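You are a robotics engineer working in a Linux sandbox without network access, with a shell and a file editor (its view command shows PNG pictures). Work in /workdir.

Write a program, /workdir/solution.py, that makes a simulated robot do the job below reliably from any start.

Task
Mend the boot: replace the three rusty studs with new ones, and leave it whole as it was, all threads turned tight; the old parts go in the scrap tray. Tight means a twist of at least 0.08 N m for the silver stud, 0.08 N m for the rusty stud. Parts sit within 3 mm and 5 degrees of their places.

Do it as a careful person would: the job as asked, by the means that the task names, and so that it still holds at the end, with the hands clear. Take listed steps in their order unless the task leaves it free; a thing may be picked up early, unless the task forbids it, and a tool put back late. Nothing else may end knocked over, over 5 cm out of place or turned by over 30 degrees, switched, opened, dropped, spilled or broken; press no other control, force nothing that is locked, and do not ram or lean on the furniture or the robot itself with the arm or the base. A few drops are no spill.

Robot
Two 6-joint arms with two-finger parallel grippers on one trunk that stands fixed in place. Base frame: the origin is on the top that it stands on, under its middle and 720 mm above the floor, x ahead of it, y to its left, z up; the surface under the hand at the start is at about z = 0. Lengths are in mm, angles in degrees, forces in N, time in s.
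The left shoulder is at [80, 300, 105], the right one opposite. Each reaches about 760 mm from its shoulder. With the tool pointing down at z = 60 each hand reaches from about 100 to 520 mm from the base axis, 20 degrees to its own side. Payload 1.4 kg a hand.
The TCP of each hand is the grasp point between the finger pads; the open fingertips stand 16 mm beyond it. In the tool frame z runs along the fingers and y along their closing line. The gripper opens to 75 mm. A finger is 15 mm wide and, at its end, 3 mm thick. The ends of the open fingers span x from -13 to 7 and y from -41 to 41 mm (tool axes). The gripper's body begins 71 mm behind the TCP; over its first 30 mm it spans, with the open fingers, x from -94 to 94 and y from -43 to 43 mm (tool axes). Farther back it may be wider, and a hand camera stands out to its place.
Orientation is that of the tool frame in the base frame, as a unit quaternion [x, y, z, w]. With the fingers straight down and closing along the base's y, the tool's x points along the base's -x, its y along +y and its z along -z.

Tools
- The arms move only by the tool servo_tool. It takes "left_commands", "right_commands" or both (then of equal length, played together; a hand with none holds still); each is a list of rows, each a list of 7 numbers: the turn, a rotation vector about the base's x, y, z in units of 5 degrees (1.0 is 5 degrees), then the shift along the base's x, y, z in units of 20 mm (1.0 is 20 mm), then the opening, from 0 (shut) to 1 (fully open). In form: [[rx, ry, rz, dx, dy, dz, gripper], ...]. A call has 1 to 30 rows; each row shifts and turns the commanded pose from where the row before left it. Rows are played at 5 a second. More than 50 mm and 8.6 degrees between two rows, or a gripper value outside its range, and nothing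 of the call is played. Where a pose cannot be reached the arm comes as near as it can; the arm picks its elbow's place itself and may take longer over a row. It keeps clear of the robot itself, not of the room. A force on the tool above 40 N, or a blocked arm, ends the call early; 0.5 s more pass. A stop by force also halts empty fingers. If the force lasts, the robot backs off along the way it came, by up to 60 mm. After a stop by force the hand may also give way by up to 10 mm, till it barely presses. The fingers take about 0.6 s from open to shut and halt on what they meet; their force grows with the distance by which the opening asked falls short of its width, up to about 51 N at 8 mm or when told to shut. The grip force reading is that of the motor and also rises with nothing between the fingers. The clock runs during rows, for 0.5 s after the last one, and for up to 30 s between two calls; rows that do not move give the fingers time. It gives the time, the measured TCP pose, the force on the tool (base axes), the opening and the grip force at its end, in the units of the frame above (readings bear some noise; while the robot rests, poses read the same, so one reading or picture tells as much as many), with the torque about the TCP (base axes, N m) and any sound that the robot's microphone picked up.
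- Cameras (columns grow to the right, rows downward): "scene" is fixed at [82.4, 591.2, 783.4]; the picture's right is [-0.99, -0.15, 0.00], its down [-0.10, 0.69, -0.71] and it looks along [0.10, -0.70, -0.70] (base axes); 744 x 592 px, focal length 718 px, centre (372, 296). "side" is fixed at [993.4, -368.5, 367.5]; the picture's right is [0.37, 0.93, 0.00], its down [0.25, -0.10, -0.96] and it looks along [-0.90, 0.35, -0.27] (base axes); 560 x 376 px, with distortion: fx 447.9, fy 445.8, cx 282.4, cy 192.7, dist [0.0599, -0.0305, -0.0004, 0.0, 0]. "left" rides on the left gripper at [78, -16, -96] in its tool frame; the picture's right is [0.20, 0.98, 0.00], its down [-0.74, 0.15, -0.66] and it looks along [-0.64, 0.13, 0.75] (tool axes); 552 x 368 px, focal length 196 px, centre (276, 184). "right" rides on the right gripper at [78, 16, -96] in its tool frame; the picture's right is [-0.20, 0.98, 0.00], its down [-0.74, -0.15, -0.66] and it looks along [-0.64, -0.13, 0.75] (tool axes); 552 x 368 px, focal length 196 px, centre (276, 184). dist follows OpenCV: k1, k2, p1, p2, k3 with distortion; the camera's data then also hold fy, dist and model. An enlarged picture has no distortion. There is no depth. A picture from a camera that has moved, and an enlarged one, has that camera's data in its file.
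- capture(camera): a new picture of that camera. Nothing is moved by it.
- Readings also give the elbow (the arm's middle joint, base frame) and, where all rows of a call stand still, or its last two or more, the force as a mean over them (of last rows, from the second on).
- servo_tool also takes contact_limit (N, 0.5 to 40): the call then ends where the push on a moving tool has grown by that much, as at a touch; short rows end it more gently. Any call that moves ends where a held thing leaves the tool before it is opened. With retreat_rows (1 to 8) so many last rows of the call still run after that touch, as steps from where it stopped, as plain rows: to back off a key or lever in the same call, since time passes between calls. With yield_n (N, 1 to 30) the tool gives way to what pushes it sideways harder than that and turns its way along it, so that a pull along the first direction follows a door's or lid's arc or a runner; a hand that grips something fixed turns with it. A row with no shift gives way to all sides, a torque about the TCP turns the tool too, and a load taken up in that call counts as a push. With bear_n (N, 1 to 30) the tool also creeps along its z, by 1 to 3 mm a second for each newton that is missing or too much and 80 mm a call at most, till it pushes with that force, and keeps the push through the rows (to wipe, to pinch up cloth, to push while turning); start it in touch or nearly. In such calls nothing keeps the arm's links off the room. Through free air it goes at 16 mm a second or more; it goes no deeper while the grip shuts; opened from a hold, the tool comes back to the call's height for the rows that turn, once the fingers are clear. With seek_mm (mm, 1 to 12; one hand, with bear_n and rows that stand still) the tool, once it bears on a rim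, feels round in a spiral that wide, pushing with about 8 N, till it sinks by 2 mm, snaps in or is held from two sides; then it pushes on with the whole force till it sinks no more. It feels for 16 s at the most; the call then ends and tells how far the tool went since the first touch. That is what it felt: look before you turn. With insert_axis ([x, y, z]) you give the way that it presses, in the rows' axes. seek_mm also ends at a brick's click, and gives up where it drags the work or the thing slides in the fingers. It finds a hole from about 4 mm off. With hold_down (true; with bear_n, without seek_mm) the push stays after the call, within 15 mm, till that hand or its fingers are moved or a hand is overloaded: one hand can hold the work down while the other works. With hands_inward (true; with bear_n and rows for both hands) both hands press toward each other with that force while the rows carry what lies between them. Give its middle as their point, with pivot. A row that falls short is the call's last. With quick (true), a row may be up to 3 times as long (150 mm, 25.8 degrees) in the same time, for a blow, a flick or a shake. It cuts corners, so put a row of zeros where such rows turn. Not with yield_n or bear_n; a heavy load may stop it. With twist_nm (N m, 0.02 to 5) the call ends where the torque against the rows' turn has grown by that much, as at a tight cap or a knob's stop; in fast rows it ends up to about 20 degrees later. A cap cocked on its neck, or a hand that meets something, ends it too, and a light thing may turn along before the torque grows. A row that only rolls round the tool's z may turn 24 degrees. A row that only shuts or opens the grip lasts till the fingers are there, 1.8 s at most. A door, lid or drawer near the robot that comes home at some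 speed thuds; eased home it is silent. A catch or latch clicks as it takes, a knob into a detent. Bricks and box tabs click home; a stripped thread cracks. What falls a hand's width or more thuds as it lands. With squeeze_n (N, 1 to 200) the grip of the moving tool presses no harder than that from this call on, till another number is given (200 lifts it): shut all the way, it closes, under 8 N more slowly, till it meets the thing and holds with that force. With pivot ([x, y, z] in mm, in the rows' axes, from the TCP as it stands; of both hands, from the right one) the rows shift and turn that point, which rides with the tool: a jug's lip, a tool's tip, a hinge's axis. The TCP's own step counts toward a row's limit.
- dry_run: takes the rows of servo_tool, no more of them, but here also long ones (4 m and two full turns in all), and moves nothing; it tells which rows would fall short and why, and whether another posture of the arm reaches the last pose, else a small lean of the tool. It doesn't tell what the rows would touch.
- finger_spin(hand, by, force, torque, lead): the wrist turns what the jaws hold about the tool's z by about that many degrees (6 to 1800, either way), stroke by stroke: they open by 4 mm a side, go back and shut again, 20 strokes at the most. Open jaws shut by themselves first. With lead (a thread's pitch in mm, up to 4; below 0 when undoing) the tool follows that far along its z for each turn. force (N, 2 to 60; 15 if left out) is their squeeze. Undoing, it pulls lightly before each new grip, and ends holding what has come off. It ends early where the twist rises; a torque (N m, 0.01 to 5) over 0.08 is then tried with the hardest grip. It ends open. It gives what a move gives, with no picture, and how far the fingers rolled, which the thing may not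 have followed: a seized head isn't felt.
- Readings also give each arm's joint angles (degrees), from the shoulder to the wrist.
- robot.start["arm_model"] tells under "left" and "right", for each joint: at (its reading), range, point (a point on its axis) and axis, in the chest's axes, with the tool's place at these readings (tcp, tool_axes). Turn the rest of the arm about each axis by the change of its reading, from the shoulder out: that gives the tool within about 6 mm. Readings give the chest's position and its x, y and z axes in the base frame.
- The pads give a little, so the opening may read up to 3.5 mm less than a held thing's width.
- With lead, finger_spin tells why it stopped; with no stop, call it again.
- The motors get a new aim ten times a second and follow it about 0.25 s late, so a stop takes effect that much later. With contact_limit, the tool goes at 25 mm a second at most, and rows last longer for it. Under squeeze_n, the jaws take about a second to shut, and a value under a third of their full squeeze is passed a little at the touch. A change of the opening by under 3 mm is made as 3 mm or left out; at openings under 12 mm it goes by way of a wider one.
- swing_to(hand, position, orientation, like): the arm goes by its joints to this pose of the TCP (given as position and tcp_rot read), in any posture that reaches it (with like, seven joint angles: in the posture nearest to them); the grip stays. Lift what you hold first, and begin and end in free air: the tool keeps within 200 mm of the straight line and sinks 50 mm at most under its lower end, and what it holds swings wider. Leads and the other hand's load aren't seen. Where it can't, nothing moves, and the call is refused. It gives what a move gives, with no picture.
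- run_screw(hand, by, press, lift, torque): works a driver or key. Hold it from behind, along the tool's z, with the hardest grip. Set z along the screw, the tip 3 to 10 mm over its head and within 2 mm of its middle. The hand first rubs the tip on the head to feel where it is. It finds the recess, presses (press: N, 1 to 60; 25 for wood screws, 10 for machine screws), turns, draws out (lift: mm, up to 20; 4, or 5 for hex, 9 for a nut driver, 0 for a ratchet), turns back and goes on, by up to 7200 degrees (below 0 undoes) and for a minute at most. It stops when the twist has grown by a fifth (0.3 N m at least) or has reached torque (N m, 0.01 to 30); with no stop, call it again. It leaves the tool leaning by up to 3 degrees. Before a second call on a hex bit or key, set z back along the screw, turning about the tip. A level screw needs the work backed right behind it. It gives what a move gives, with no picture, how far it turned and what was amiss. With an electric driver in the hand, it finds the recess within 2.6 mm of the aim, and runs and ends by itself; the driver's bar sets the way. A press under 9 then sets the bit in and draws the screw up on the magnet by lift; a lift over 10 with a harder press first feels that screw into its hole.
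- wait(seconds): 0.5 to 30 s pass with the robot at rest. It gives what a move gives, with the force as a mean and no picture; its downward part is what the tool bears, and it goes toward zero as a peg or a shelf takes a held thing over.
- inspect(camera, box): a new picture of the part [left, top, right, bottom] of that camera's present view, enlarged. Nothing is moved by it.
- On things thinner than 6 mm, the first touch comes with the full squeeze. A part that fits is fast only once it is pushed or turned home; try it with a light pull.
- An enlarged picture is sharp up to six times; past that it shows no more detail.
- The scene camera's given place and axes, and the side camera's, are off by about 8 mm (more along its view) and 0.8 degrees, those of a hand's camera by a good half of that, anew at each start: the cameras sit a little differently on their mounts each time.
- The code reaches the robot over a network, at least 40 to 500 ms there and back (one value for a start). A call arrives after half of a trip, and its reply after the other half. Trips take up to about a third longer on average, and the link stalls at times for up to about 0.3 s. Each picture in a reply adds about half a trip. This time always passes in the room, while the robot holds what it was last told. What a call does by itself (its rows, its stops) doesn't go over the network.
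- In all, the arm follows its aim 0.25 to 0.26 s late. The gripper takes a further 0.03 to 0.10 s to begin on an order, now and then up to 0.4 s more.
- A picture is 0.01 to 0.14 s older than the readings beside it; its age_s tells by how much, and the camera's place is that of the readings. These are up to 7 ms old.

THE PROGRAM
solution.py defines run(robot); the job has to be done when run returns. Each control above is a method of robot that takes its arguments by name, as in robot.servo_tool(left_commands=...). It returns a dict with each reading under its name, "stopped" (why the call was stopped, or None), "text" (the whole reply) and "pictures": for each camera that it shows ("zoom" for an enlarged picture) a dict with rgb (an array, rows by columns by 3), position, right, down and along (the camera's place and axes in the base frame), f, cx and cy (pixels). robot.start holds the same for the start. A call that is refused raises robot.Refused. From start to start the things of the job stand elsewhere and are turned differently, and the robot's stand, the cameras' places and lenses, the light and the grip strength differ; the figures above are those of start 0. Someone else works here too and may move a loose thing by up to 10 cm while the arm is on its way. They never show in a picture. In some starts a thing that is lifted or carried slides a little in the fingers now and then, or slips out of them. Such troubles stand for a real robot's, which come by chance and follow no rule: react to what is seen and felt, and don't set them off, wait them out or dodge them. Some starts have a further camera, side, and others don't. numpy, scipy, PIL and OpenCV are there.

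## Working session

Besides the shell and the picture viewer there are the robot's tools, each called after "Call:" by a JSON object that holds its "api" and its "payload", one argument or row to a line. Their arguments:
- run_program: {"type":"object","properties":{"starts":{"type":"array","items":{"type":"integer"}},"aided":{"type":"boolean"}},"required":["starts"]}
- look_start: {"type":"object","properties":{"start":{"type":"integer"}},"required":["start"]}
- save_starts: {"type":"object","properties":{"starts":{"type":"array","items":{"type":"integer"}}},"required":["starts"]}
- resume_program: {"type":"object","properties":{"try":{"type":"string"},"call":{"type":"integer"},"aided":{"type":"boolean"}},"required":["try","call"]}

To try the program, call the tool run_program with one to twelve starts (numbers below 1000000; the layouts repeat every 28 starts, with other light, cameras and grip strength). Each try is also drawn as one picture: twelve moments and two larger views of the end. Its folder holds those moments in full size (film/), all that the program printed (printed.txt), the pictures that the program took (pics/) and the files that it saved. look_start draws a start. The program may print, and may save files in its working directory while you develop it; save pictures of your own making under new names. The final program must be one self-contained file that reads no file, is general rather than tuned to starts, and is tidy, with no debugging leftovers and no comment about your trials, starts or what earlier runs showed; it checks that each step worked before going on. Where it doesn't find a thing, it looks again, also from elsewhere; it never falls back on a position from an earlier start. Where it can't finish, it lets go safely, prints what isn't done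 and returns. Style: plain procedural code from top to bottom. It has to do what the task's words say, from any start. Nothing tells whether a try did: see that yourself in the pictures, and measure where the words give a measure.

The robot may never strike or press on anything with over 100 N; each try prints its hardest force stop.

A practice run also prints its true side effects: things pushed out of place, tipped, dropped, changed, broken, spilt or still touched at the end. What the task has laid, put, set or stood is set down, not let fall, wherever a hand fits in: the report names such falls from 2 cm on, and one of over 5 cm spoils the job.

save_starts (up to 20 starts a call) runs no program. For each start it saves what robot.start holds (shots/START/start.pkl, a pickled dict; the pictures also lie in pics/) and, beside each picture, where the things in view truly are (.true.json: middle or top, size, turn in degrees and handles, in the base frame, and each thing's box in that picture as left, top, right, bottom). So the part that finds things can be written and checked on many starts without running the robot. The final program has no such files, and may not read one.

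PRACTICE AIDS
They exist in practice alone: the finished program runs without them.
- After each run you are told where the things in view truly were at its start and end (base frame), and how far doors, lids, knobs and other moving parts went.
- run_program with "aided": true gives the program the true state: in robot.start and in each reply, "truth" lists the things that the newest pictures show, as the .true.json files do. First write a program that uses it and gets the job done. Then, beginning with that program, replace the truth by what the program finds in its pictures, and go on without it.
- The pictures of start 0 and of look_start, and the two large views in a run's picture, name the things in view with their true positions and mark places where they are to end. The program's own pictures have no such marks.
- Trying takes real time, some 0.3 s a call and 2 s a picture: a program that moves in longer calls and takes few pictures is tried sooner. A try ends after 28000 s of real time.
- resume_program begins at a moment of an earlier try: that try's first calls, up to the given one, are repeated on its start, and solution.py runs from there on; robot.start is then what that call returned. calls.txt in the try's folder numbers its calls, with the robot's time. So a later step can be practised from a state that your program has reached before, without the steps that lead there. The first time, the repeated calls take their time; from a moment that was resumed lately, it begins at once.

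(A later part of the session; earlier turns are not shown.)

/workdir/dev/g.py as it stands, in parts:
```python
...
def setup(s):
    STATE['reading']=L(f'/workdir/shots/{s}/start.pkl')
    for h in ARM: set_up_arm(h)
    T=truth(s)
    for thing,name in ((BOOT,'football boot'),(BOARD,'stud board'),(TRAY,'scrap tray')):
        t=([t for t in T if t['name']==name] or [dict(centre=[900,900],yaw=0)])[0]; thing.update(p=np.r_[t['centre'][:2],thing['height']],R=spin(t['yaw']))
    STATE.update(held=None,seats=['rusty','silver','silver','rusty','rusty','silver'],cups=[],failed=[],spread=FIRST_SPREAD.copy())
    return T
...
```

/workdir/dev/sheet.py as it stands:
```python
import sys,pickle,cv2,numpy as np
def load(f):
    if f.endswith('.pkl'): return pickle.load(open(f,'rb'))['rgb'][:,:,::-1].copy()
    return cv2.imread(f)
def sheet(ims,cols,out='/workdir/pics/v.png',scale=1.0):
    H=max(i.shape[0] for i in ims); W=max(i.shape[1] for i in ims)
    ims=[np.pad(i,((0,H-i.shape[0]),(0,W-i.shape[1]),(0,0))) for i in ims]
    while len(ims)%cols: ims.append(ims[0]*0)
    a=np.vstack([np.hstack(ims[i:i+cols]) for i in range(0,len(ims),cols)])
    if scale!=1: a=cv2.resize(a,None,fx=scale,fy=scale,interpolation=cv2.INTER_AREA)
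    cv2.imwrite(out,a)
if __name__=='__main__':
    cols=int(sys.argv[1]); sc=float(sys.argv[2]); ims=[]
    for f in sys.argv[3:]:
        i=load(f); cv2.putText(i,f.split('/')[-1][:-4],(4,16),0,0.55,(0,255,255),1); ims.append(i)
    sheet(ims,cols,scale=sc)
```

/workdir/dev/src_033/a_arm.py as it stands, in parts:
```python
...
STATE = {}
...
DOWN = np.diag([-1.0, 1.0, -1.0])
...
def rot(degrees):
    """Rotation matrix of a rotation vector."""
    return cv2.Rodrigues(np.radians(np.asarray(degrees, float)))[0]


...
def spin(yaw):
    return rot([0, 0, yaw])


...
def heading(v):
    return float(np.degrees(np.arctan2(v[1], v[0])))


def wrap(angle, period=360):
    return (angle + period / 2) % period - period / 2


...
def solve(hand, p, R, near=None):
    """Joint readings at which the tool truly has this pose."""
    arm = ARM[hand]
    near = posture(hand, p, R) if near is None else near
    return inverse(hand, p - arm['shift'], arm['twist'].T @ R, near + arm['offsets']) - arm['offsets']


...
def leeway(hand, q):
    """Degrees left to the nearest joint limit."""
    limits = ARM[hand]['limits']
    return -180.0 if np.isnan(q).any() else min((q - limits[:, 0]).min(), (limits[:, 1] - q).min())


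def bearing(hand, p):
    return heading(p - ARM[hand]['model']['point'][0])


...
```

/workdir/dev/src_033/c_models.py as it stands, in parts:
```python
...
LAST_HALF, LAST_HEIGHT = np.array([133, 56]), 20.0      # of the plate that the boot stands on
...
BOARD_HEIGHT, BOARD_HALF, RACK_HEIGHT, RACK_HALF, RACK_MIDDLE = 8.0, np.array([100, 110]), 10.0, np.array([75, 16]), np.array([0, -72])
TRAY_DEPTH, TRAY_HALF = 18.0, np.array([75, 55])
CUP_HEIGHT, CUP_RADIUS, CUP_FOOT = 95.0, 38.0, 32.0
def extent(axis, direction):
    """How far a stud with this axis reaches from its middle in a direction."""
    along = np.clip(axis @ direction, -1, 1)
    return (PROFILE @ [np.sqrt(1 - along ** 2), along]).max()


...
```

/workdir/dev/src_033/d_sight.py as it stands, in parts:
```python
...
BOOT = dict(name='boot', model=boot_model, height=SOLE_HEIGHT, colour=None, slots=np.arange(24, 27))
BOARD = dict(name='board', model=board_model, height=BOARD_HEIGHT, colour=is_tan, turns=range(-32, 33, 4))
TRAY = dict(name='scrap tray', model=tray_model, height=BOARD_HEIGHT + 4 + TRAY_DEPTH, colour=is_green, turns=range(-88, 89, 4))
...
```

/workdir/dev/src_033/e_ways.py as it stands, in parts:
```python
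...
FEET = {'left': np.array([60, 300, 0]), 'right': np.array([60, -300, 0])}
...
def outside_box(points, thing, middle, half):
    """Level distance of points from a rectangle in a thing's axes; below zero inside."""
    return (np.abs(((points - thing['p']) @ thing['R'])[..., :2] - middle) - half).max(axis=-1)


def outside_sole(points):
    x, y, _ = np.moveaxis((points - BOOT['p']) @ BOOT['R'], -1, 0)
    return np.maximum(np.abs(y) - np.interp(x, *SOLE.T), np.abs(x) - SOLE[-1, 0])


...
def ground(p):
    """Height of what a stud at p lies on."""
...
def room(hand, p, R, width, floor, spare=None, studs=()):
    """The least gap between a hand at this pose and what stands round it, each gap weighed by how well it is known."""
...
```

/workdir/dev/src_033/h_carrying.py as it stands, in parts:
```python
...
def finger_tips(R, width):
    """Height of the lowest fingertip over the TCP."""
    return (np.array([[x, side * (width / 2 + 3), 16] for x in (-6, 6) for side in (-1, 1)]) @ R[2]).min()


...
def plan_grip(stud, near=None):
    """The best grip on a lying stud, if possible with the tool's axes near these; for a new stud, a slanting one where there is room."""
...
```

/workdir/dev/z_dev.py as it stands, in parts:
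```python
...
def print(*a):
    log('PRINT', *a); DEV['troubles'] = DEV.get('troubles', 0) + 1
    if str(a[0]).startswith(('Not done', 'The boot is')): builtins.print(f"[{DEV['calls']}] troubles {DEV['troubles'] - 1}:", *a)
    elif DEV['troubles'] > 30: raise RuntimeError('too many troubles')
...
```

```bash
cd /workdir && cat dev/g.py dev/b.sh dev/ed.py; echo ----; cat dev/t32.py | head -50; echo ----; sed -n 1,110p src/c_models.py
```

```text
import sys,glob,json,pickle,time; sys.path.insert(0,'/workdir/dev')
from sheet import sheet
for f in sorted(glob.glob('/workdir/src/[a-y]_*.py')): exec(compile(open(f).read(), f, 'exec'))
np.set_printoptions(precision=2, suppress=True, linewidth=200)
def L(f): return pickle.load(open(f,'rb'))
def truth(s):
    T={}
    for f in glob.glob(f'/workdir/shots/{s}/pics/*.true.json'):
        d=json.load(open(f)); d=d if isinstance(d,list) else d.get('things',d)
        for t in d:
            if 'centre' in t: T[(t['name'],tuple(t['centre']))]=t
    return list(T.values())
def setup(s):
    STATE['reading']=L(f'/workdir/shots/{s}/start.pkl')
    for h in ARM: set_up_arm(h)
    T=truth(s)
    for thing,name in ((BOOT,'football boot'),(BOARD,'stud board'),(TRAY,'scrap tray')):
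        t=([t for t in T if t['name']==name] or [dict(centre=[900,900],yaw=0)])[0]; thing.update(p=np.r_[t['centre'][:2],thing['height']],R=spin(t['yaw']))
    STATE.update(held=None,seats=['rusty','silver','silver','rusty','rusty','silver'],cups=[],failed=[],spread=FIRST_SPREAD.copy())
    return T
def draw(pic, E, im=None, col=(0, 255, 0), k=1):
    if im is None:
        im = (255 * (pic['rgb'][:, :, ::-1] / 255.) ** 0.75).astype(np.uint8)
        if k != 1: im = cv2.resize(im, None, fx=k, fy=k, interpolation=cv2.INTER_CUBIC)
    for u in project(pic, E[:, :3]) * k: cv2.circle(im, (int(u[0]), int(u[1])), 1 if k > 1 else 0, col, -1)
    return im
def _live(x):
    if isinstance(x, dict): return {k: _live(v) for k, v in x.items()}
    if isinstance(x, tuple) and len(x) == 2 and isinstance(x[0], str) and x[0] == 'FUNC': return globals().get(x[1])
    return x
def restore(d):
    for name in ('STATE', 'ARM', 'BOOT', 'BOARD', 'TRAY'): globals()[name].update(_live(d[name]))
    STATE['reading']=d['reading']; STATE.setdefault('failed',[])
def load_st(run,n): restore(L(f'/workdir/runs/{run}/st/{n:04d}.pkl'))
def pk(run,n):
    d=L(f'/workdir/runs/{run}/pk/{n:04d}.pkl'); restore(d['state'])
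    d['rgb']=cv2.imdecode(d['rgb'],-1); d['hidden']=cv2.imdecode(d['hidden'],-1); return d
def pks(run): return sorted(int(f[-8:-4]) for f in glob.glob(f'/workdir/runs/{run}/pk/*.pkl'))
def bgr(pic,text=''):
    im=(255 * (pic['rgb'][:, :, ::-1] / 255.) ** 0.75).astype(np.uint8); cv2.putText(im,str(text),(4,16),0,0.55,(0,255,255),1); return im
S19 = (2, 8, 9, 10, 12, 15, 16, 21, 23, 26)
#!/bin/bash
cd /workdir; cat src/[a-y]_*.py dev/z_dev.py "$@" > solution.py; python3 -m py_compile solution.py
def sub(f, a, b, n=1):
    s = open(f).read(); assert s.count(a) >= 1, (f, a); open(f, 'w').write(s.replace(a, b) if n == 0 else s.replace(a, b, n))
def cut(f, a, b, new):
    s = open(f).read(); i = s.index(a); j = s.index(b, i) if b else len(s); open(f, 'w').write(s[:i] + new + s[j:])
A, B, C, D, E, F, G, H, I = ['/workdir/src/' + n + '.py' for n in 'a_arm b_edges c_models d_sight e_ways f_finding g_turning h_carrying i_job'.split()]
----
from g import *
G=plan_grip.__globals__
for s in range(int(sys.argv[1]),28,int(sys.argv[2])):
    T=setup(s); t0=time.time(); out=[]
    if s in (25,26): BOARD.update(p=np.array([345,-478 if s==25 else -430,8.]),R=spin(-90)); TRAY.update(p=BOARD['p']+[40,0,22],R=spin(-90))
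    STATE['cups']=[np.r_[t['centre'][:2],95.] for t in T if 'cup' in t['name']]
    loose=[t for t in T if t['name']=='silver stud' and t['centre'][2]<60]
    STATE['seats']=['empty','silver','silver','empty','empty','silver']
    G['in_view']=lambda *a: True; ARM['right']['camera']=dict(eye=np.array([78,16,-96.])); out.append('n%d'%len(stations(None,[])))
    for t in loose:
        R=spin(t['yaw'])@rot([0,t['tilt'],0]); nb=[np.array(u['centre'],float) for u in loose if u is not t]
        p=np.array(t['centre'],float)-1.8*R[:,2]; p[2]=ground(p)+extent(R[:,2],-UP)
        st=dict(p=p,R=R,rusty=False,drift=np.zeros(3),neighbours=nb); o=f"t{t['tilt']:.0f}"
        try:
            for i in range(4):
                p,Rg,w=plan_grip(st); lean=np.degrees(np.arccos(np.clip(-Rg[2,2],-1,1))); STATE['held']=(centred((st['p']-p)@Rg,Rg.T@st['R']),Rg.T@st['R'])
                o+=f" L{lean:.0f}a{heading(STATE['held'][1][:,2]):.0f}"
                ok=[plan_standing(k) is not None for k in (0,3,4)]
                if any(ok): o+=' '+''.join('Y' if v else '-' for v in ok); break
                p2,R2=plan_laying(stations(None,nb),nb); h=STATE['held']; Rs=R2@h[1]; Rs=turn_onto(Rs[:,2],Rs[:,2]*[1,1,0])@Rs; p=p2+R2@h[0]; p[2]=ground(p)+8.5
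                st=dict(p=p,R=Rs,rusty=False,drift=np.zeros(3),neighbours=nb,laid=True); o+=f" >{np.round(p).astype(int).tolist()}".replace(', ',',')
        except Trouble as e: o+=str(e)
        out.append(o)
    print(s,' | '.join(out),round(time.time()-t0),flush=True)
----

# ---------------------------------------------------------------- shapes
# Stud axes: the origin is in the hexagon's middle, z runs to the dome and x to a corner.

HEX_RADIUS, HEX_HALF, TIP = 17 / np.sqrt(3), 4.5, 10.5
DOME = np.array([[7.95, 4.5], [6.1, 11.0], [5.8, 11.9], [4.95, 12.75], [3.6, 13.45], [1.9, 13.9], [0.0, 14.05]])
CORNERS = [spin(a) @ [HEX_RADIUS, 0, -HEX_HALF] for a in range(0, 361, 60)]
FLATS = np.array([spin(a)[:, 0] for a in (30, 90, 150)])
HEX_EDGES = np.vstack([along_line(ends, 1.5, trim=0.6) for a, b in zip(CORNERS, CORNERS[1:])
                       for ends in ([a, b], [a + 2 * HEX_HALF * UP, b + 2 * HEX_HALF * UP], [a, a + 2 * HEX_HALF * UP])])
PROFILE = np.vstack([[[2.5, -TIP], [8.5, -HEX_HALF], [8.5, HEX_HALF]], DOME])
BALL = np.array([unit(v) for v in grid(np.eye(3), [1] * 3, [1] * 3)])

# Boot axes: the origin is in the middle of the sole's face, x runs to the toe and z up.
SOLE_HEIGHT, BOSS_RADIUS, BOSS_HEIGHT, INSERT_RADIUS = 107.0, 10.75, 7.0, 4.5
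LAST_HALF, LAST_HEIGHT = np.array([133, 56]), 20.0      # of the plate that the boot stands on
SEATS = np.array([[x, side * y, BOSS_HEIGHT] for x, y in ((-98.2, 21.4), (24.4, 29.85), (81.2, 25.9)) for side in (-1, 1)])
WORN = 3                # how many of the seats hold rusty studs
SOLE = np.array([[-131.9, 3.0], [-127.9, 19.5], [-117.6, 30.2], [-105, 33.6], [-93, 35.4], [-60, 34.5], [-30, 34.5], [-21, 35.2],
                 [0, 39.5], [25, 45.35], [59, 46.7], [81, 43.75], [100, 37.2], [111.5, 30.3], [127.3, 14.0], [131.9, 3.0]])
SOLE_RIM = np.c_[np.vstack([SOLE * [1, -1], SOLE[::-1]]), np.zeros(2 * len(SOLE))]
STRIPE = [[-70.2, -4.75, 1.1], [103.8, -4.75, 1.1], [103.8, 4.75, 1.1], [-70.2, 4.75, 1.1]]
BOOT_EDGES = np.vstack([along_line(SOLE_RIM, 3, True), along_line(SOLE_RIM - 5.8 * UP, 3, True), along_line(STRIPE, 2.5, True)]
                       + [ring(boss - UP * drop, BOSS_RADIUS, 30) for boss in SEATS for drop in (0, BOSS_HEIGHT)])

# Board, tray and cup: the origin is in the middle of the top face or rim.
BOARD_HEIGHT, BOARD_HALF, RACK_HEIGHT, RACK_HALF, RACK_MIDDLE = 8.0, np.array([100, 110]), 10.0, np.array([75, 16]), np.array([0, -72])
TRAY_DEPTH, TRAY_HALF = 18.0, np.array([75, 55])
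CUP_HEIGHT, CUP_RADIUS, CUP_FOOT = 95.0, 38.0, 32.0


def extent(axis, direction):
    """How far a stud with this axis reaches from its middle in a direction."""
    along = np.clip(axis @ direction, -1, 1)
    return (PROFILE @ [np.sqrt(1 - along ** 2), along]).max()


def in_stud(points):
    radius, z = np.hypot(points[..., 0], points[..., 1]), points[..., 2]
    hexagon = (np.abs(points @ FLATS.T).max(axis=-1) < 8.42) & (np.abs(z) < HEX_HALF - 0.08)
    dome = (z > 0) & (radius < np.interp(z, DOME[:, 1], DOME[:, 0]) - 0.25)
    return hexagon | dome | ((z > 0.1 - TIP) & (z < 0) & (radius < 2.3))


def stud_model(eye):
    shank = np.array([[2.5, -HEX_HALF], [2.5, -TIP]])
    return unhidden(np.vstack([HEX_EDGES, outline(DOME, eye, 1.5), outline(shank, eye, 1.2)]), eye, in_stud)


def boot_model(eye):
    """The sole with its bosses, the brass inserts of empty seats and the domes of the studs that are known to sit tight."""
    seated = SEATS[[state in ('rusty', 'silver', 'unknown') for state in STATE['seats']]]

    def inside(points):
        solid = (points[..., 2] < -0.05) & (np.abs(points[..., 1]) < np.interp(points[..., 0], *SOLE.T, left=-1, right=-1) - 0.1)
        for boss, state in zip(SEATS, STATE['seats']):
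            x, y, z = np.moveaxis(points - boss, -1, 0)
            solid |= (np.hypot(x, y) < BOSS_RADIUS - 0.15 - 0.25 * np.maximum(z, 0)) & (z < (-0.05 if state == 'empty' else 15))
        return solid

    domes = [placed(outline(DOME, eye - middle, 1.5), middle, np.eye(3)) for middle in seated + HEX_HALF * UP]
    inserts = [ring(boss, INSERT_RADIUS, 16) for boss, state in zip(SEATS, STATE['seats']) if state == 'empty']
    return unhidden(np.vstack([BOOT_EDGES] + domes + inserts), eye, inside, 40)


def box_edges(eye, middle, half, top, bottom, trim=2.0):
    """The top edges of an upright box, and its bottom edges on the sides that face the eye."""
    corners = middle + half * np.array([[-1, -1], [1, -1], [1, 1], [-1, 1], [-1, -1]])
    upper = np.vstack([along_line(np.c_[[a, b], [top, top]], 3, trim=trim) for a, b in zip(corners, corners[1:])])
    near = (np.cross(upper[:, 3:], UP) * (eye - upper[:, :3])).sum(axis=1) > 0.15 * abs(eye[2])
    return np.vstack([upper, placed(upper[near], UP * (bottom - top), np.eye(3))])


def rack_model(eye):
    holes = [ring(np.r_[RACK_MIDDLE + [x, 0], RACK_HEIGHT], 3, 12) for x in (-50, 0, 50)]
    return np.vstack([box_edges(eye, RACK_MIDDLE, RACK_HALF, RACK_HEIGHT, 0)] + holes)


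def board_model(eye):
    return np.vstack([box_edges(eye, 0, BOARD_HALF, 0, -BOARD_HEIGHT), rack_model(eye)])


def tray_model(eye):
    return box_edges(eye, 0, TRAY_HALF, 0, -TRAY_DEPTH - 4, 14)


def cup_model(eye):
    return np.vstack([ring(np.zeros(3), CUP_RADIUS, 60), outline(np.array([[CUP_FOOT, -CUP_HEIGHT], [CUP_RADIUS, 0]]), eye, 4)])


def finger_edges(width):
    lines = np.array([[[6, 3.0, 15], [6, 7.7, -11]], [[6, 7.7, -11], [6, 12.2, -22]], [[6, 0.5, 16], [6, 2.6, 16]],
                      [[5, 0, 16], [-5, 0, 16]], [[-7, 0, 14.9], [-30.6, 0.8, -12]]]) + [0, width / 2, 0]
    return np.vstack([along_line(ends * [1, side, 1], 1.0) for ends in lines for side in (-1, 1)])


def hand_solids(width):
    """Convex parts that cover the fingers and the gripper's front, in tool axes."""
    tip = [(6.5, 16.5, 3.3), (-7, 16.5, 3.3), (6.5, -11, 8.2), (-31, -11, 8.2)]
    root = [(6.5, -11, 8.2), (-31, -11, 8.2), (8, -70, 36), (-56, -40, 20), (-95, -60, 25)]
    fingers = [np.array([[x, side * (width / 2 + y), z] for x, z, thick in part for y in (0, thick)])
               for part in (tip, root) for side in (-1, 1)]
    return fingers + [np.array([[x, y, z] for x in (-95, 9) for y in (-50, 50) for z in (-66, -100)])]
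```

```bash
cd /workdir && cat dev/z_dev.py dev/e20.py; ls dev | tr '\n' ' '; nproc; cat runs/034_start355/calls.txt | sed -n '395,470p' | cut -c1-150
```

```text
# ======== development only ========
import pickle, builtins, time, os, functools, traceback
np.set_printoptions(precision=1, suppress=True, linewidth=220)
DEV = dict(calls=0, depth=0, truth={}, t0=time.time())
def log(*a):
    with open('log.txt', 'a') as f:
        builtins.print(f"{DEV['calls']:4d} {STATE.get('reading', {}).get('time', 0):6.0f}", ' ' * DEV['depth'], *a, file=f)
def print(*a):
    log('PRINT', *a); DEV['troubles'] = DEV.get('troubles', 0) + 1
    if str(a[0]).startswith(('Not done', 'The boot is')): builtins.print(f"[{DEV['calls']}] troubles {DEV['troubles'] - 1}:", *a)
    elif DEV['troubles'] > 30: raise RuntimeError('too many troubles')
def _plain(x):
    if isinstance(x, dict): return {k: _plain(v) for k, v in x.items() if k not in ('robot', 'reading') and not (isinstance(k, tuple) and k[0] == 'gradient')}
    if callable(x): return ('FUNC', x.__name__)
    return x
def _live(x):
    if isinstance(x, dict): return {k: _live(v) for k, v in x.items()}
    if isinstance(x, tuple) and len(x) == 2 and isinstance(x[0], str) and x[0] == 'FUNC': return globals()[x[1]]
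    return x
def snapshot():
    return dict(_plain(dict(STATE=STATE, ARM=ARM, BOOT=BOOT, BOARD=BOARD, TRAY=TRAY)), reading={k: v for k, v in STATE['reading'].items() if k not in ('pictures', 'arm_model')})
def save_state():
    os.makedirs('st', exist_ok=True); pickle.dump(snapshot(), open(f"st/{DEV['calls']:04d}.pkl", 'wb'))
def load_state(robot, run, n):
    d = pickle.load(open(f'/workdir/runs/{run}/st/{n:04d}.pkl', 'rb'))
    for name in ('STATE', 'ARM', 'BOOT', 'BOARD', 'TRAY'): globals()[name].update(_live(d[name]))
    STATE.update(robot=robot, reading=d['reading']); DEV['calls'] = n
def brief(x):
    if isinstance(x, dict):
        if 'rgb' in x: return 'pic'
        if 'name' in x: return x['name']
        if 'greatest' in x and DEV.get('plan') is x: return 'plan'
        if 'greatest' in x: DEV['plan'] = x
        return '{' + ' '.join(f'{k}={brief(v)}' for k, v in x.items() if k not in ('neighbours',)) + '}'
    if isinstance(x, np.ndarray) and x.shape == (3, 3): return f'<y{heading(x[:, 1]) - 90:.0f} z{np.round(x[:, 2], 2).tolist()}>'.replace(', ', ',')
    if isinstance(x, np.ndarray): return str(np.round(x, 1).tolist()).replace(', ', ',') if x.size < 13 else f'arr{x.shape}'
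    if isinstance(x, (list, tuple)): return '(' + ', '.join(brief(v) for v in x) + ')' if len(x) < 9 else f'list{len(x)}'
    if isinstance(x, (float, np.floating)): return f'{x:.2f}'
    return getattr(x, '__name__', str(x))
def show(h, tag=''):
    r = STATE['reading']; p, R = tool(h)
    return f"{tag} {h[0]} {brief(p)} {brief(R)} F{r[h + '_force']} Tz{r[h + '_wrist_torque'][2]} w{r[h + '_grip_width']} g{r[h + '_finger_force']} {r.get('stopped') or ''}"
def true_stud(p):
    T = [t for t in DEV['truth'].get('now', []) if t['name'].endswith(' stud')]
    if not T: return ''
    t = min(T, key=lambda t: np.linalg.norm(np.array(t['centre']) - p))
    if np.linalg.norm(np.array(t['centre']) - p) > 30: return 'TRUE none'
    return f"TRUE {t['name'][:-5]} {t['centre']} yaw{t['yaw']} tilt{t['tilt']} z{t['foot_top_z']}"
_call = call
def call(name, **k):
    try: r = _call(name, **k)
    except Trouble:
        log('REFUSED', name); raise
    DEV['calls'] += 1
    if r.get('truth'): DEV['truth']['now'] = r['truth']
    if r.get('stopped'): log('STOP', r['stopped'][:150])
    snd = [s for s in r.get('text', '').split('\n') if 'sound' in s.lower() or 'heard' in s.lower()]
    if snd: log('SOUND', snd)
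    odd = [s[:200] for s in r.get('text', '').split('\n') if 'reach' in s or 'blocked' in s or 'leant' in s or 'touch' in s]
    if odd and name == 'servo_tool': log('ODD', odd)
    return r
_look = look
def look(hand, *a, **k):
    pic = _look(hand, *a, **k); os.makedirs('pk', exist_ok=True)
    d = _plain(pic); d['rgb'] = cv2.imencode('.png', pic['rgb'])[1]; d['hidden'] = cv2.imencode('.png', pic['hidden'])[1]
    pickle.dump(dict(d, hand=hand, state=snapshot(), truth=DEV['truth'].get('now')), open(f"pk/{DEV['calls']:04d}.pkl", 'wb'))
    return pic
def trace(name, enter=False, after=None, save=False):
    if name not in globals(): return
    f = globals()[name]
    @functools.wraps(f)
    def g(*a, **k):
        head = f"{name}({', '.join(brief(x) for x in a)})"
        if save: save_state()
        if enter: log('>', head); DEV['depth'] += 1
        t = time.process_time()
        try: r = f(*a, **k)
        finally:
            if enter: DEV['depth'] -= 1
        t = time.process_time() - t
        if not enter or r is not None: log(('< ' + name) if enter else head, '=', brief(r), after(r, *a) if after else '', f'cpu{t:.0f}' if t > 1.5 and not enter else '')
        return r
    globals()[name] = g
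for _n in 'get_bearings take_out gather_scrap put_in clear_hands unscrew screw_in stand_in_hole draw_out put_in_tray pick_up lay_down find_loose'.split(): trace(_n, True, save=True)
for _n in 'view_tray begin_strokes holds_twist find set_down'.split(): trace(_n, True)
for _n in 'calibrate_camera plan_grip plan_laying plan_standing'.split(): trace(_n)
trace('spot', after=lambda r, t, pic: brief(t['p']))
trace('lying_stud', after=lambda r, *a: true_stud(r['p']))
trace('seated_stud', after=lambda r, h, k, o: true_stud(seat(k, 6)))
trace('measure_held', after=lambda r: brief(STATE['held']) + ' world ' + brief(held_pose()) + true_stud(held_pose()[0]))
trace('comes_out', after=lambda r, k: show('right', '->'))
trace('roll', after=lambda r, plan, *a: show(plan['hand'], '->'))
for _n in 'go_over move shut settle'.split(): trace(_n, after=lambda r, h, *a: show(h, '->'))
trace('stroke', after=lambda r, plan, *a: 'out%.2f ' % plan['out'] + true_stud(seat(plan['k'], 6)))
_reset = reset_aim
def reset_aim(hand):
    before, p = lag(hand), tool(hand)[0]; _reset(hand); log('reset', hand, brief(before), '->', brief(lag(hand)), 'moved', brief(tool(hand)[0] - p), STATE['reading'].get('stopped') or '')
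_refind = refind
def refind(picture):
    r = _refind(picture)
    if r[3] is not None: log('refind q%.2f' % r[2], 'd', brief(r[0] - BOOT['p']), brief(rotvec(r[1] @ BOOT['R'].T)))
    return r
_spot_cup = spot_cups
def spot_cups(picture):
    n = brief(STATE['cups']); _spot_cup(picture)
    if n != brief(STATE['cups']): log('cups', brief(STATE['cups']))
_run = run
def run(robot):
    try: main(robot)
    except Exception:
        log(traceback.format_exc()); builtins.print(DEV['calls'], traceback.format_exc()[-200:])
    save_state(); log('END real', round(time.time() - DEV['t0']), 'cpu', round(time.process_time()))
main = _run
def main(robot):
    class Proxy:
        start = pickle.load(open('/workdir/shots/257/start.pkl', 'rb'))
        def __getattr__(self, n): return getattr(robot, n)
    load_state(Proxy(), '030_start257', 708)
    builtins.print(attempt(put_in, 4, tries=7))
    attempt(clear_hands)
b.sh ctl.py cuppics.pkl e1.py e10.py e11.py e12.py e13.py e14.py e15.py e16.py e17.py e18.py e19.py e2.py e20.py e3.py e4.py e5.py e6.py e7.py e8.py e9.py ed.py flip.pkl g.py h.py l.sh lg.sh lib.py lying.pkl lying2.pkl mk.sh o1.txt o2.txt old_x_exp.py old_z_dev.py p1.py p2.py p3.py p4.py p5.py p6.py p7.py p8.py probe_q.pkl probe_s.pkl sep.pkl sheet.py sight_021_start1.pkl sight_021_start12.pkl sight_021_start2.pkl sight_021_start23.pkl sight_021_start3.pkl sight_021_start8.pkl src_020 src_021 src_024 src_025 src_027 src_028 src_029 src_030 src_033 t1.py t10.py t11.py t12.py t13.py t14.py t15.py t16.py t17.py t18.py t19.py t2.py t20.py t21.py t22.py t23.py t24.py t25.py t26.py t27.py t28.py t29.py t3.py t30.py t31.py t32.py t4.py t40.py t41.py t42.py t43.py t44.py t45.py t46.py t47.py t48.py t49.py t5.py t50.py t51.py t52.py t53.py t54.py t55.py t56.py t57.py t58.py t59.py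 t6.py t60.py t61.py t62.py t63.py t64.py t65.py t66.py t67.py t68.py t69.py t7.py t70.py t71.py t72.py t73.py t74.py t75.py t76.py t8.py t80.py t81.py t82.py t9.py tr.sh tz.py v.py vis.py z_dev.py 2
395 756.9 s servo_tool
396 758.8 s servo_tool
397 760.5 s servo_tool
398 761.0 s inspect
399 766.3 s servo_tool
400 766.7 s capture
401 768.7 s inspect
402 773.6 s servo_tool
403 775.2 s servo_tool
404 776.4 s servo_tool
405 777.5 s servo_tool
406 778.9 s servo_tool
407 780.0 s servo_tool
408 781.6 s servo_tool
409 783.3 s servo_tool
410 783.8 s inspect
411 785.4 s servo_tool
412 788.2 s servo_tool
413 789.3 s swing_to
414 789.7 s inspect
415 793.3 s servo_tool
416 793.7 s inspect
417 795.3 s servo_tool
418 796.4 s servo_tool
419 798.2 s servo_tool
420 800.1 s servo_tool
421 801.8 s servo_tool
422 802.2 s inspect
423 807.1 s servo_tool
424 807.6 s capture
425 809.5 s inspect
426 814.5 s servo_tool
427 815.6 s swing_to
428 817.1 s servo_tool
429 818.4 s servo_tool
430 819.6 s servo_tool
431 820.9 s servo_tool
432 822.0 s servo_tool
433 823.5 s servo_tool
434 825.3 s servo_tool
435 825.7 s inspect
436 827.3 s servo_tool
437 830.4 s servo_tool
438 830.8 s inspect
439 832.4 s servo_tool
440 832.8 s inspect
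441 834.4 s servo_tool
442 835.6 s servo_tool
443 836.7 s servo_tool
444 838.6 s servo_tool
445 840.5 s servo_tool
446 842.2 s servo_tool
447 842.6 s inspect
448 850.4 s servo_tool
449 853.2 s servo_tool
450 854.4 s swing_to
451 854.8 s capture
452 855.5 s inspect
453 859.3 s servo_tool
454 859.8 s inspect
455 860.5 s capture
456 862.1 s servo_tool
457 862.5 s inspect
458 863.2 s capture
459 864.6 s servo_tool
460 865.0 s inspect
461 866.2 s capture
462 867.6 s servo_tool
463 868.8 s servo_tool
464 869.9 s servo_tool
465 871.5 s servo_tool
466 872.9 s servo_tool
467 874.4 s servo_tool
468 875.9 s servo_tool
469 877.2 s servo_tool
470 877.6 s inspect
```

```bash
cd /workdir/dev && cat > t83.py <<'E'
# coverage of plan_grip for studs moved by up to 100 mm
from g import *
rng=np.random.default_rng(int(sys.argv[1])); N=int(sys.argv[3]); res=[]
def samples(s,N,rng):
    T=setup(s)
    if s in (25,26): BOARD.update(p=np.array([345,-478 if s==25 else -430,8.]),R=spin(-90)); TRAY.update(p=BOARD['p']+[40,0,22],R=spin(-90))
    STATE['cups']=[np.r_[t['centre'][:2],95.] for t in T if 'cup' in t['name']]
    loose=[t for t in T if t['name']=='silver stud' and t['centre'][2]<60]
    STATE['seats']=['empty','silver','silver','empty','empty','silver']
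    n=0
    while n<N and loose:
        t=loose[rng.integers(len(loose))]; p=np.array(t['centre'],float)+spin(rng.uniform(0,360))[:,0]*rng.uniform(40,100); p[2]=9
        if outside_box(p,BOOT,0,LAST_HALF)<20 or any(np.linalg.norm((p-c)[:2])<CUP_RADIUS+18 for c in STATE['cups']): continue
        if outside_box(p,TRAY,0,TRAY_HALF)<18 or abs(outside_box(p,BOARD,0,BOARD_HALF))<12 or outside_box(p,BOARD,RACK_MIDDLE,RACK_HALF)<14: continue
        if np.linalg.norm((p-FEET['right'])[:2])<80: continue
        R=spin(rng.uniform(0,360))@rot([0,90,0]); p[2]=ground(p)+8.5; n+=1
        nb=[np.array(u['centre'],float) for u in loose if u is not t]
        if any(np.linalg.norm((p-o)[:2])<25 for o in nb): continue
        yield dict(p=p,R=R,rusty=False,drift=np.zeros(3),neighbours=nb)
def where(p):
    return f"p{np.round(p).astype(int).tolist()} r{np.linalg.norm((p-FEET['right'])[:2]):.0f} b{bearing('right',p):.0f} last{outside_box(p,BOOT,0,LAST_HALF):.0f} sole{outside_sole(p):.0f} cup{min([np.linalg.norm((p-c)[:2])-CUP_RADIUS for c in STATE['cups']]+[999]):.0f} tray{outside_box(p,TRAY,0,TRAY_HALF):.0f} board{outside_box(p,BOARD,0,BOARD_HALF):.0f}"
if __name__=='__main__':
  t0=time.time(); tot=0; bad=[]
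  for s in range(int(sys.argv[1]),28,int(sys.argv[2])):
    for st in samples(s,N,rng):
        tot+=1
        try: plan_grip(st)
        except Trouble as e: print(s,where(st['p']),flush=True); bad.append((s,st))
  print('total',tot,'bad',len(bad),round(time.time()-t0)); pickle.dump(bad,open(f'bad{sys.argv[1]}.pkl','wb'))
E
export OMP_NUM_THREADS=1 OPENBLAS_NUM_THREADS=1; (timeout 550 python t83.py 0 2 40 > o1.txt 2>&1 &  timeout 550 python t83.py 1 2 40 > o2.txt 2>&1; wait); cat o1.txt o2.txt
```

```text
8 p[142, -292, 8] r82 b6 last237 sole290 cup207 tray178 board83
8 p[140, -289, 8] r81 b8 last236 sole289 cup210 tray180 board85
8 p[261, -442, 8] r246 b-35 last262 sole315 cup18 tray112 board87
10 p[266, -135, 8] r264 b39 last49 sole50 cup999 tray37 board13
10 p[157, -316, 8] r99 b-9 last179 sole180 cup999 tray108 board14
12 p[116, -238, 8] r84 b48 last138 sole191 cup264 tray260 board164
26 p[111, -366, 8] r84 b-52 last167 sole168 cup999 tray219 board124
total 544 bad 7 45
3 p[281, -33, 8] r346 b50 last22 sole40 cup400 tray133 board107
7 p[143, -294, 8] r83 b4 last152 sole184 cup205 tray190 board95
9 p[337, -418, 8] r301 b-23 last344 sole345 cup21 tray113 board89
9 p[321, -4, 8] r395 b49 last33 sole43 cup428 tray145 board120
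9 p[329, -9, 8] r396 b47 last40 sole50 cup424 tray142 board116
9 p[314, -38, 8] r365 b46 last20 sole38 cup394 tray110 board85
15 p[135, -266, 8] r82 b24 last157 sole158 cup999 tray131 board90
15 p[140, -278, 8] r83 b15 last170 sole171 cup999 tray123 board85
17 p[109, -230, 8] r85 b55 last62 sole63 cup999 tray227 board116
17 p[128, -256, 8] r81 b33 last91 sole92 cup999 tray200 board97
17 p[133, -258, 8] r84 b30 last93 sole94 cup999 tray195 board92
total 543 bad 11 42
```

```bash
cd /workdir/dev && cat > t84.py <<'E'
from g import *
T=setup(19); STATE['seats']=['silver','silver','silver','empty','empty','silver']
print(BOOT['p'],heading(BOOT['R'][:,0]),BOARD['p'],TRAY['p'])
for dx in (0,-3,-6,-10):
  for yaw in (-140,40):
    st=dict(p=np.array([212+dx,-79,8.5]),R=spin(yaw)@rot([0,90,0]),rusty=False,drift=np.zeros(3),neighbours=[])
    try:
        p,R,w=plan_grip(st); print(dx,yaw,p,R[:,2],heading(R[:,1])-90,w,room('right',p,R,w,0),leeway('right',solve('right',p,R)),outside_sole(st['p']))
    except Trouble as e: print(dx,yaw,e)
E
python t84.py; ls ../runs/034_start355/ ../runs/034_start355/pics | head -30; ls ../runs/034_start355/pics | tail -12; sed -n '540,600p' ../runs/034_start355/calls.txt | tr '\n' ';'
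```

```text
[131.  11. 107.] -96.00000000000001 [ 278. -326.    8.] [ 318. -326.   30.]
0 -140 there is no room to grip a stud
0 40 there is no room to grip a stud
-3 -140 there is no room to grip a stud
-3 40 there is no room to grip a stud
-6 -140 there is no room to grip a stud
-6 40 there is no room to grip a stud
-10 -140 there is no room to grip a stud
-10 40 there is no room to grip a stud
../runs/034_start355/:
calls.txt
film
film.png
pics
printed.txt
solution.py

../runs/034_start355/pics:
000_left.json
000_left.png
000_right.json
000_right.png
000_scene.json
000_scene.png
000_side.json
000_side.png
001_zoom.json
001_zoom.png
002_zoom.json
002_zoom.png
003_scene.json
003_scene.png
007_right.json
007_right.png
010_right.json
010_right.png
013_right.json
013_right.png
016_right.json
707_zoom.json
707_zoom.png
709_right.json
709_right.png
710_zoom.json
710_zoom.png
712_right.json
712_right.png
713_zoom.json
713_zoom.png
715_right.json
715_right.png
540 1045.3 s capture;541 1046.7 s servo_tool;542 1047.8 s servo_tool;543 1050.7 s servo_tool;544 1052.1 s servo_tool;545 1053.9 s servo_tool;546 1055.3 s servo_tool;547 1056.6 s servo_tool;548 1058.0 s servo_tool;549 1059.5 s servo_tool;550 1061.0 s servo_tool;551 1061.5 s capture;552 1062.1 s inspect;553 1067.0 s servo_tool;554 1069.0 s servo_tool;555 1069.5 s capture;556 1071.5 s inspect;557 1074.7 s servo_tool;558 1075.2 s capture;559 1076.8 s inspect;560 1078.8 s servo_tool;561 1081.2 s servo_tool;562 1081.7 s inspect;563 1085.9 s servo_tool;564 1087.0 s swing_to;565 1087.5 s capture;566 1089.6 s inspect;567 1093.6 s servo_tool;568 1094.0 s capture;569 1095.7 s inspect;570 1100.2 s servo_tool;571 1100.8 s capture;572 1102.8 s inspect;573 1106.8 s servo_tool;574 1107.2 s capture;575 1108.9 s inspect;576 1113.2 s servo_tool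;577 1113.7 s capture;578 1115.8 s inspect;579 1119.7 s servo_tool;580 1120.1 s capture;581 1121.8 s inspect;582 1126.2 s servo_tool;583 1126.6 s capture;584 1128.6 s inspect;585 1132.6 s servo_tool;586 1133.0 s capture;587 1134.6 s inspect;588 1139.2 s servo_tool;589 1139.6 s capture;590 1141.7 s inspect;591 1145.7 s servo_tool;592 1146.2 s capture;593 1147.8 s inspect;594 1152.2 s servo_tool;595 1152.7 s capture;596 1154.7 s inspect;597 1158.7 s servo_tool;598 1159.2 s capture;599 1160.8 s inspect;600 1165.4 s servo_tool;
```

```bash
cd /workdir/dev && cat > t85.py <<'E'
# near-boot / near-cup coverage with different option sets
from g import *
import t83lib as X
E
python - <<'E'
s=open('/workdir/dev/t83.py').read()
a=s.index('def samples'); b=s.index("if __name__")
open('/workdir/dev/t85.py','w').write('''from g import *
'''+s[a:b]+'''
G=plan_grip.__globals__
def hard(part,N):
    rng=np.random.default_rng(5)
    for s in range(28):
        got=0
        for st in samples(s,1500,rng):
            p=st['p']; cup=min([np.linalg.norm((p-c)[:2])-CUP_RADIUS for c in STATE['cups']]+[999])
            if {'boot':outside_sole(p)<58,'cup':cup<35,'foot':np.linalg.norm((p-FEET['right'])[:2])<115}[part]:
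                yield s,st; got+=1
                if got>=N: break
def grips_with(leans):
    def f(p, axis, floor):
        options = []
        for turn in range(0, 360, 15):
            for lean, sideways in leans:
                R = spin(heading(axis) + turn) @ rot([sideways, -lean, 0]) @ DOWN
                ahead, behind = extent(axis, R[:, 1]), extent(axis, -R[:, 1])
                middle = p + axis * [1, 1, 0] + R[:, 1] * ((ahead - behind) / 2 - axis * [1, 1, 0] @ R[:, 1])
                for play in (7, 4):
                    width = round(ahead + behind + 2 * play)
                    depth = min(12.5, (floor + 3.5 - middle[2] - finger_tips(R, width)) / -R[2, 2])
                    cost = min(3.0, abs(turn - 180) / 10, 1.5 + abs(wrap(turn)) / 10) + abs(lean) / 12 + abs(sideways) / 6 + (7 - play) * 0.7
                    options.append((cost, middle - depth * R[:, 2], R, width))
        return options
    return f
OLD=[(0, 0), (12, 0), (-12, 0), (25, 0), (-25, 0), (0, 12), (0, -12)]
SETS={'old':OLD,'38':OLD+[(36,0),(-36,0)],'grid':[(l,s) for l in (0,12,-12,25,-25) for s in (0,12,-12)],'grid36':[(l,s) for l in (0,12,-12,25,-25,36,-36) for s in (0,12,-12)]}
if __name__=='__main__':
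  for part in sys.argv[1:]:
    n=0; bad={k:0 for k in SETS}
    for s,st in hard(part,4):
        n+=1; o=''
        for k,v in SETS.items():
            G['upright_grips']=grips_with(v)
            try:
                p,R,w=plan_grip(st); o+=f" {k}:{room('right',p,R,w,0):.1f}"
                if k=='old': break
            except Trouble: bad[k]+=1; o+=f' {k}:-'
        if 'old:-' in o: print(s,where(st['p']),o,flush=True)
    print(part,n,bad)
''')
E
export OMP_NUM_THREADS=1 OPENBLAS_NUM_THREADS=1; (timeout 550 python t85.py boot > o1.txt 2>&1 &  timeout 550 python t85.py cup foot > o2.txt 2>&1; wait); cat o1.txt; grep -v ' r[89][0-9] ' o2.txt
```

```text
5 p[240, -78, 8] r286 b51 last20 sole50 cup360 tray107 board86  old:- 38:0.9 grid:0.1 grid36:0.9
5 p[211, -95, 8] r254 b54 last29 sole30 cup350 tray105 board71  old:- 38:4.0 grid:0.0 grid36:0.0
9 p[320, -36, 8] r370 b45 last26 sole44 cup396 tray113 board88  old:- 38:- grid:0.3 grid36:0.3
9 p[323, -13, 8] r389 b47 last33 sole44 cup419 tray136 board111  old:- 38:- grid:0.3 grid36:0.3
12 p[391, -90, 8] r392 b32 last27 sole51 cup351 tray121 board97  old:- 38:- grid:0.5 grid36:0.5
19 p[206, -95, 8] r252 b54 last30 sole48 cup999 tray154 board130  old:- 38:- grid:3.3 grid36:3.3
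19 p[201, -94, 8] r250 b56 last25 sole43 cup999 tray155 board130  old:- 38:0.1 grid:0.5 grid36:0.5
27 p[235, -60, 8] r297 b54 last33 sole51 cup999 tray130 board106  old:- 38:- grid:4.8 grid36:4.8
27 p[229, -64, 8] r291 b54 last27 sole46 cup999 tray126 board102  old:- 38:- grid:3.2 grid36:3.2
boot 83 {'old': 9, '38': 6, 'grid': 0, 'grid36': 0}
3 p[346, -425, 8] r312 b-24 last358 sole359 cup20 tray111 board86  old:- 38:- grid:- grid36:-
3 p[363, -430, 8] r330 b-23 last364 sole365 cup29 tray116 board92  old:- 38:- grid:0.4 grid36:0.4
6 p[278, -421, 8] r249 b-29 last336 sole337 cup21 tray125 board81  old:- 38:3.6 grid:3.1 grid36:3.6
9 p[327, -416, 8] r291 b-23 last340 sole341 cup19 tray113 board88  old:- 38:- grid:- grid36:-
cup 40 {'old': 4, '38': 3, 'grid': 2, 'grid36': 2}
foot 92 {'old': 9, '38': 8, 'grid': 1, 'grid36': 1}
```

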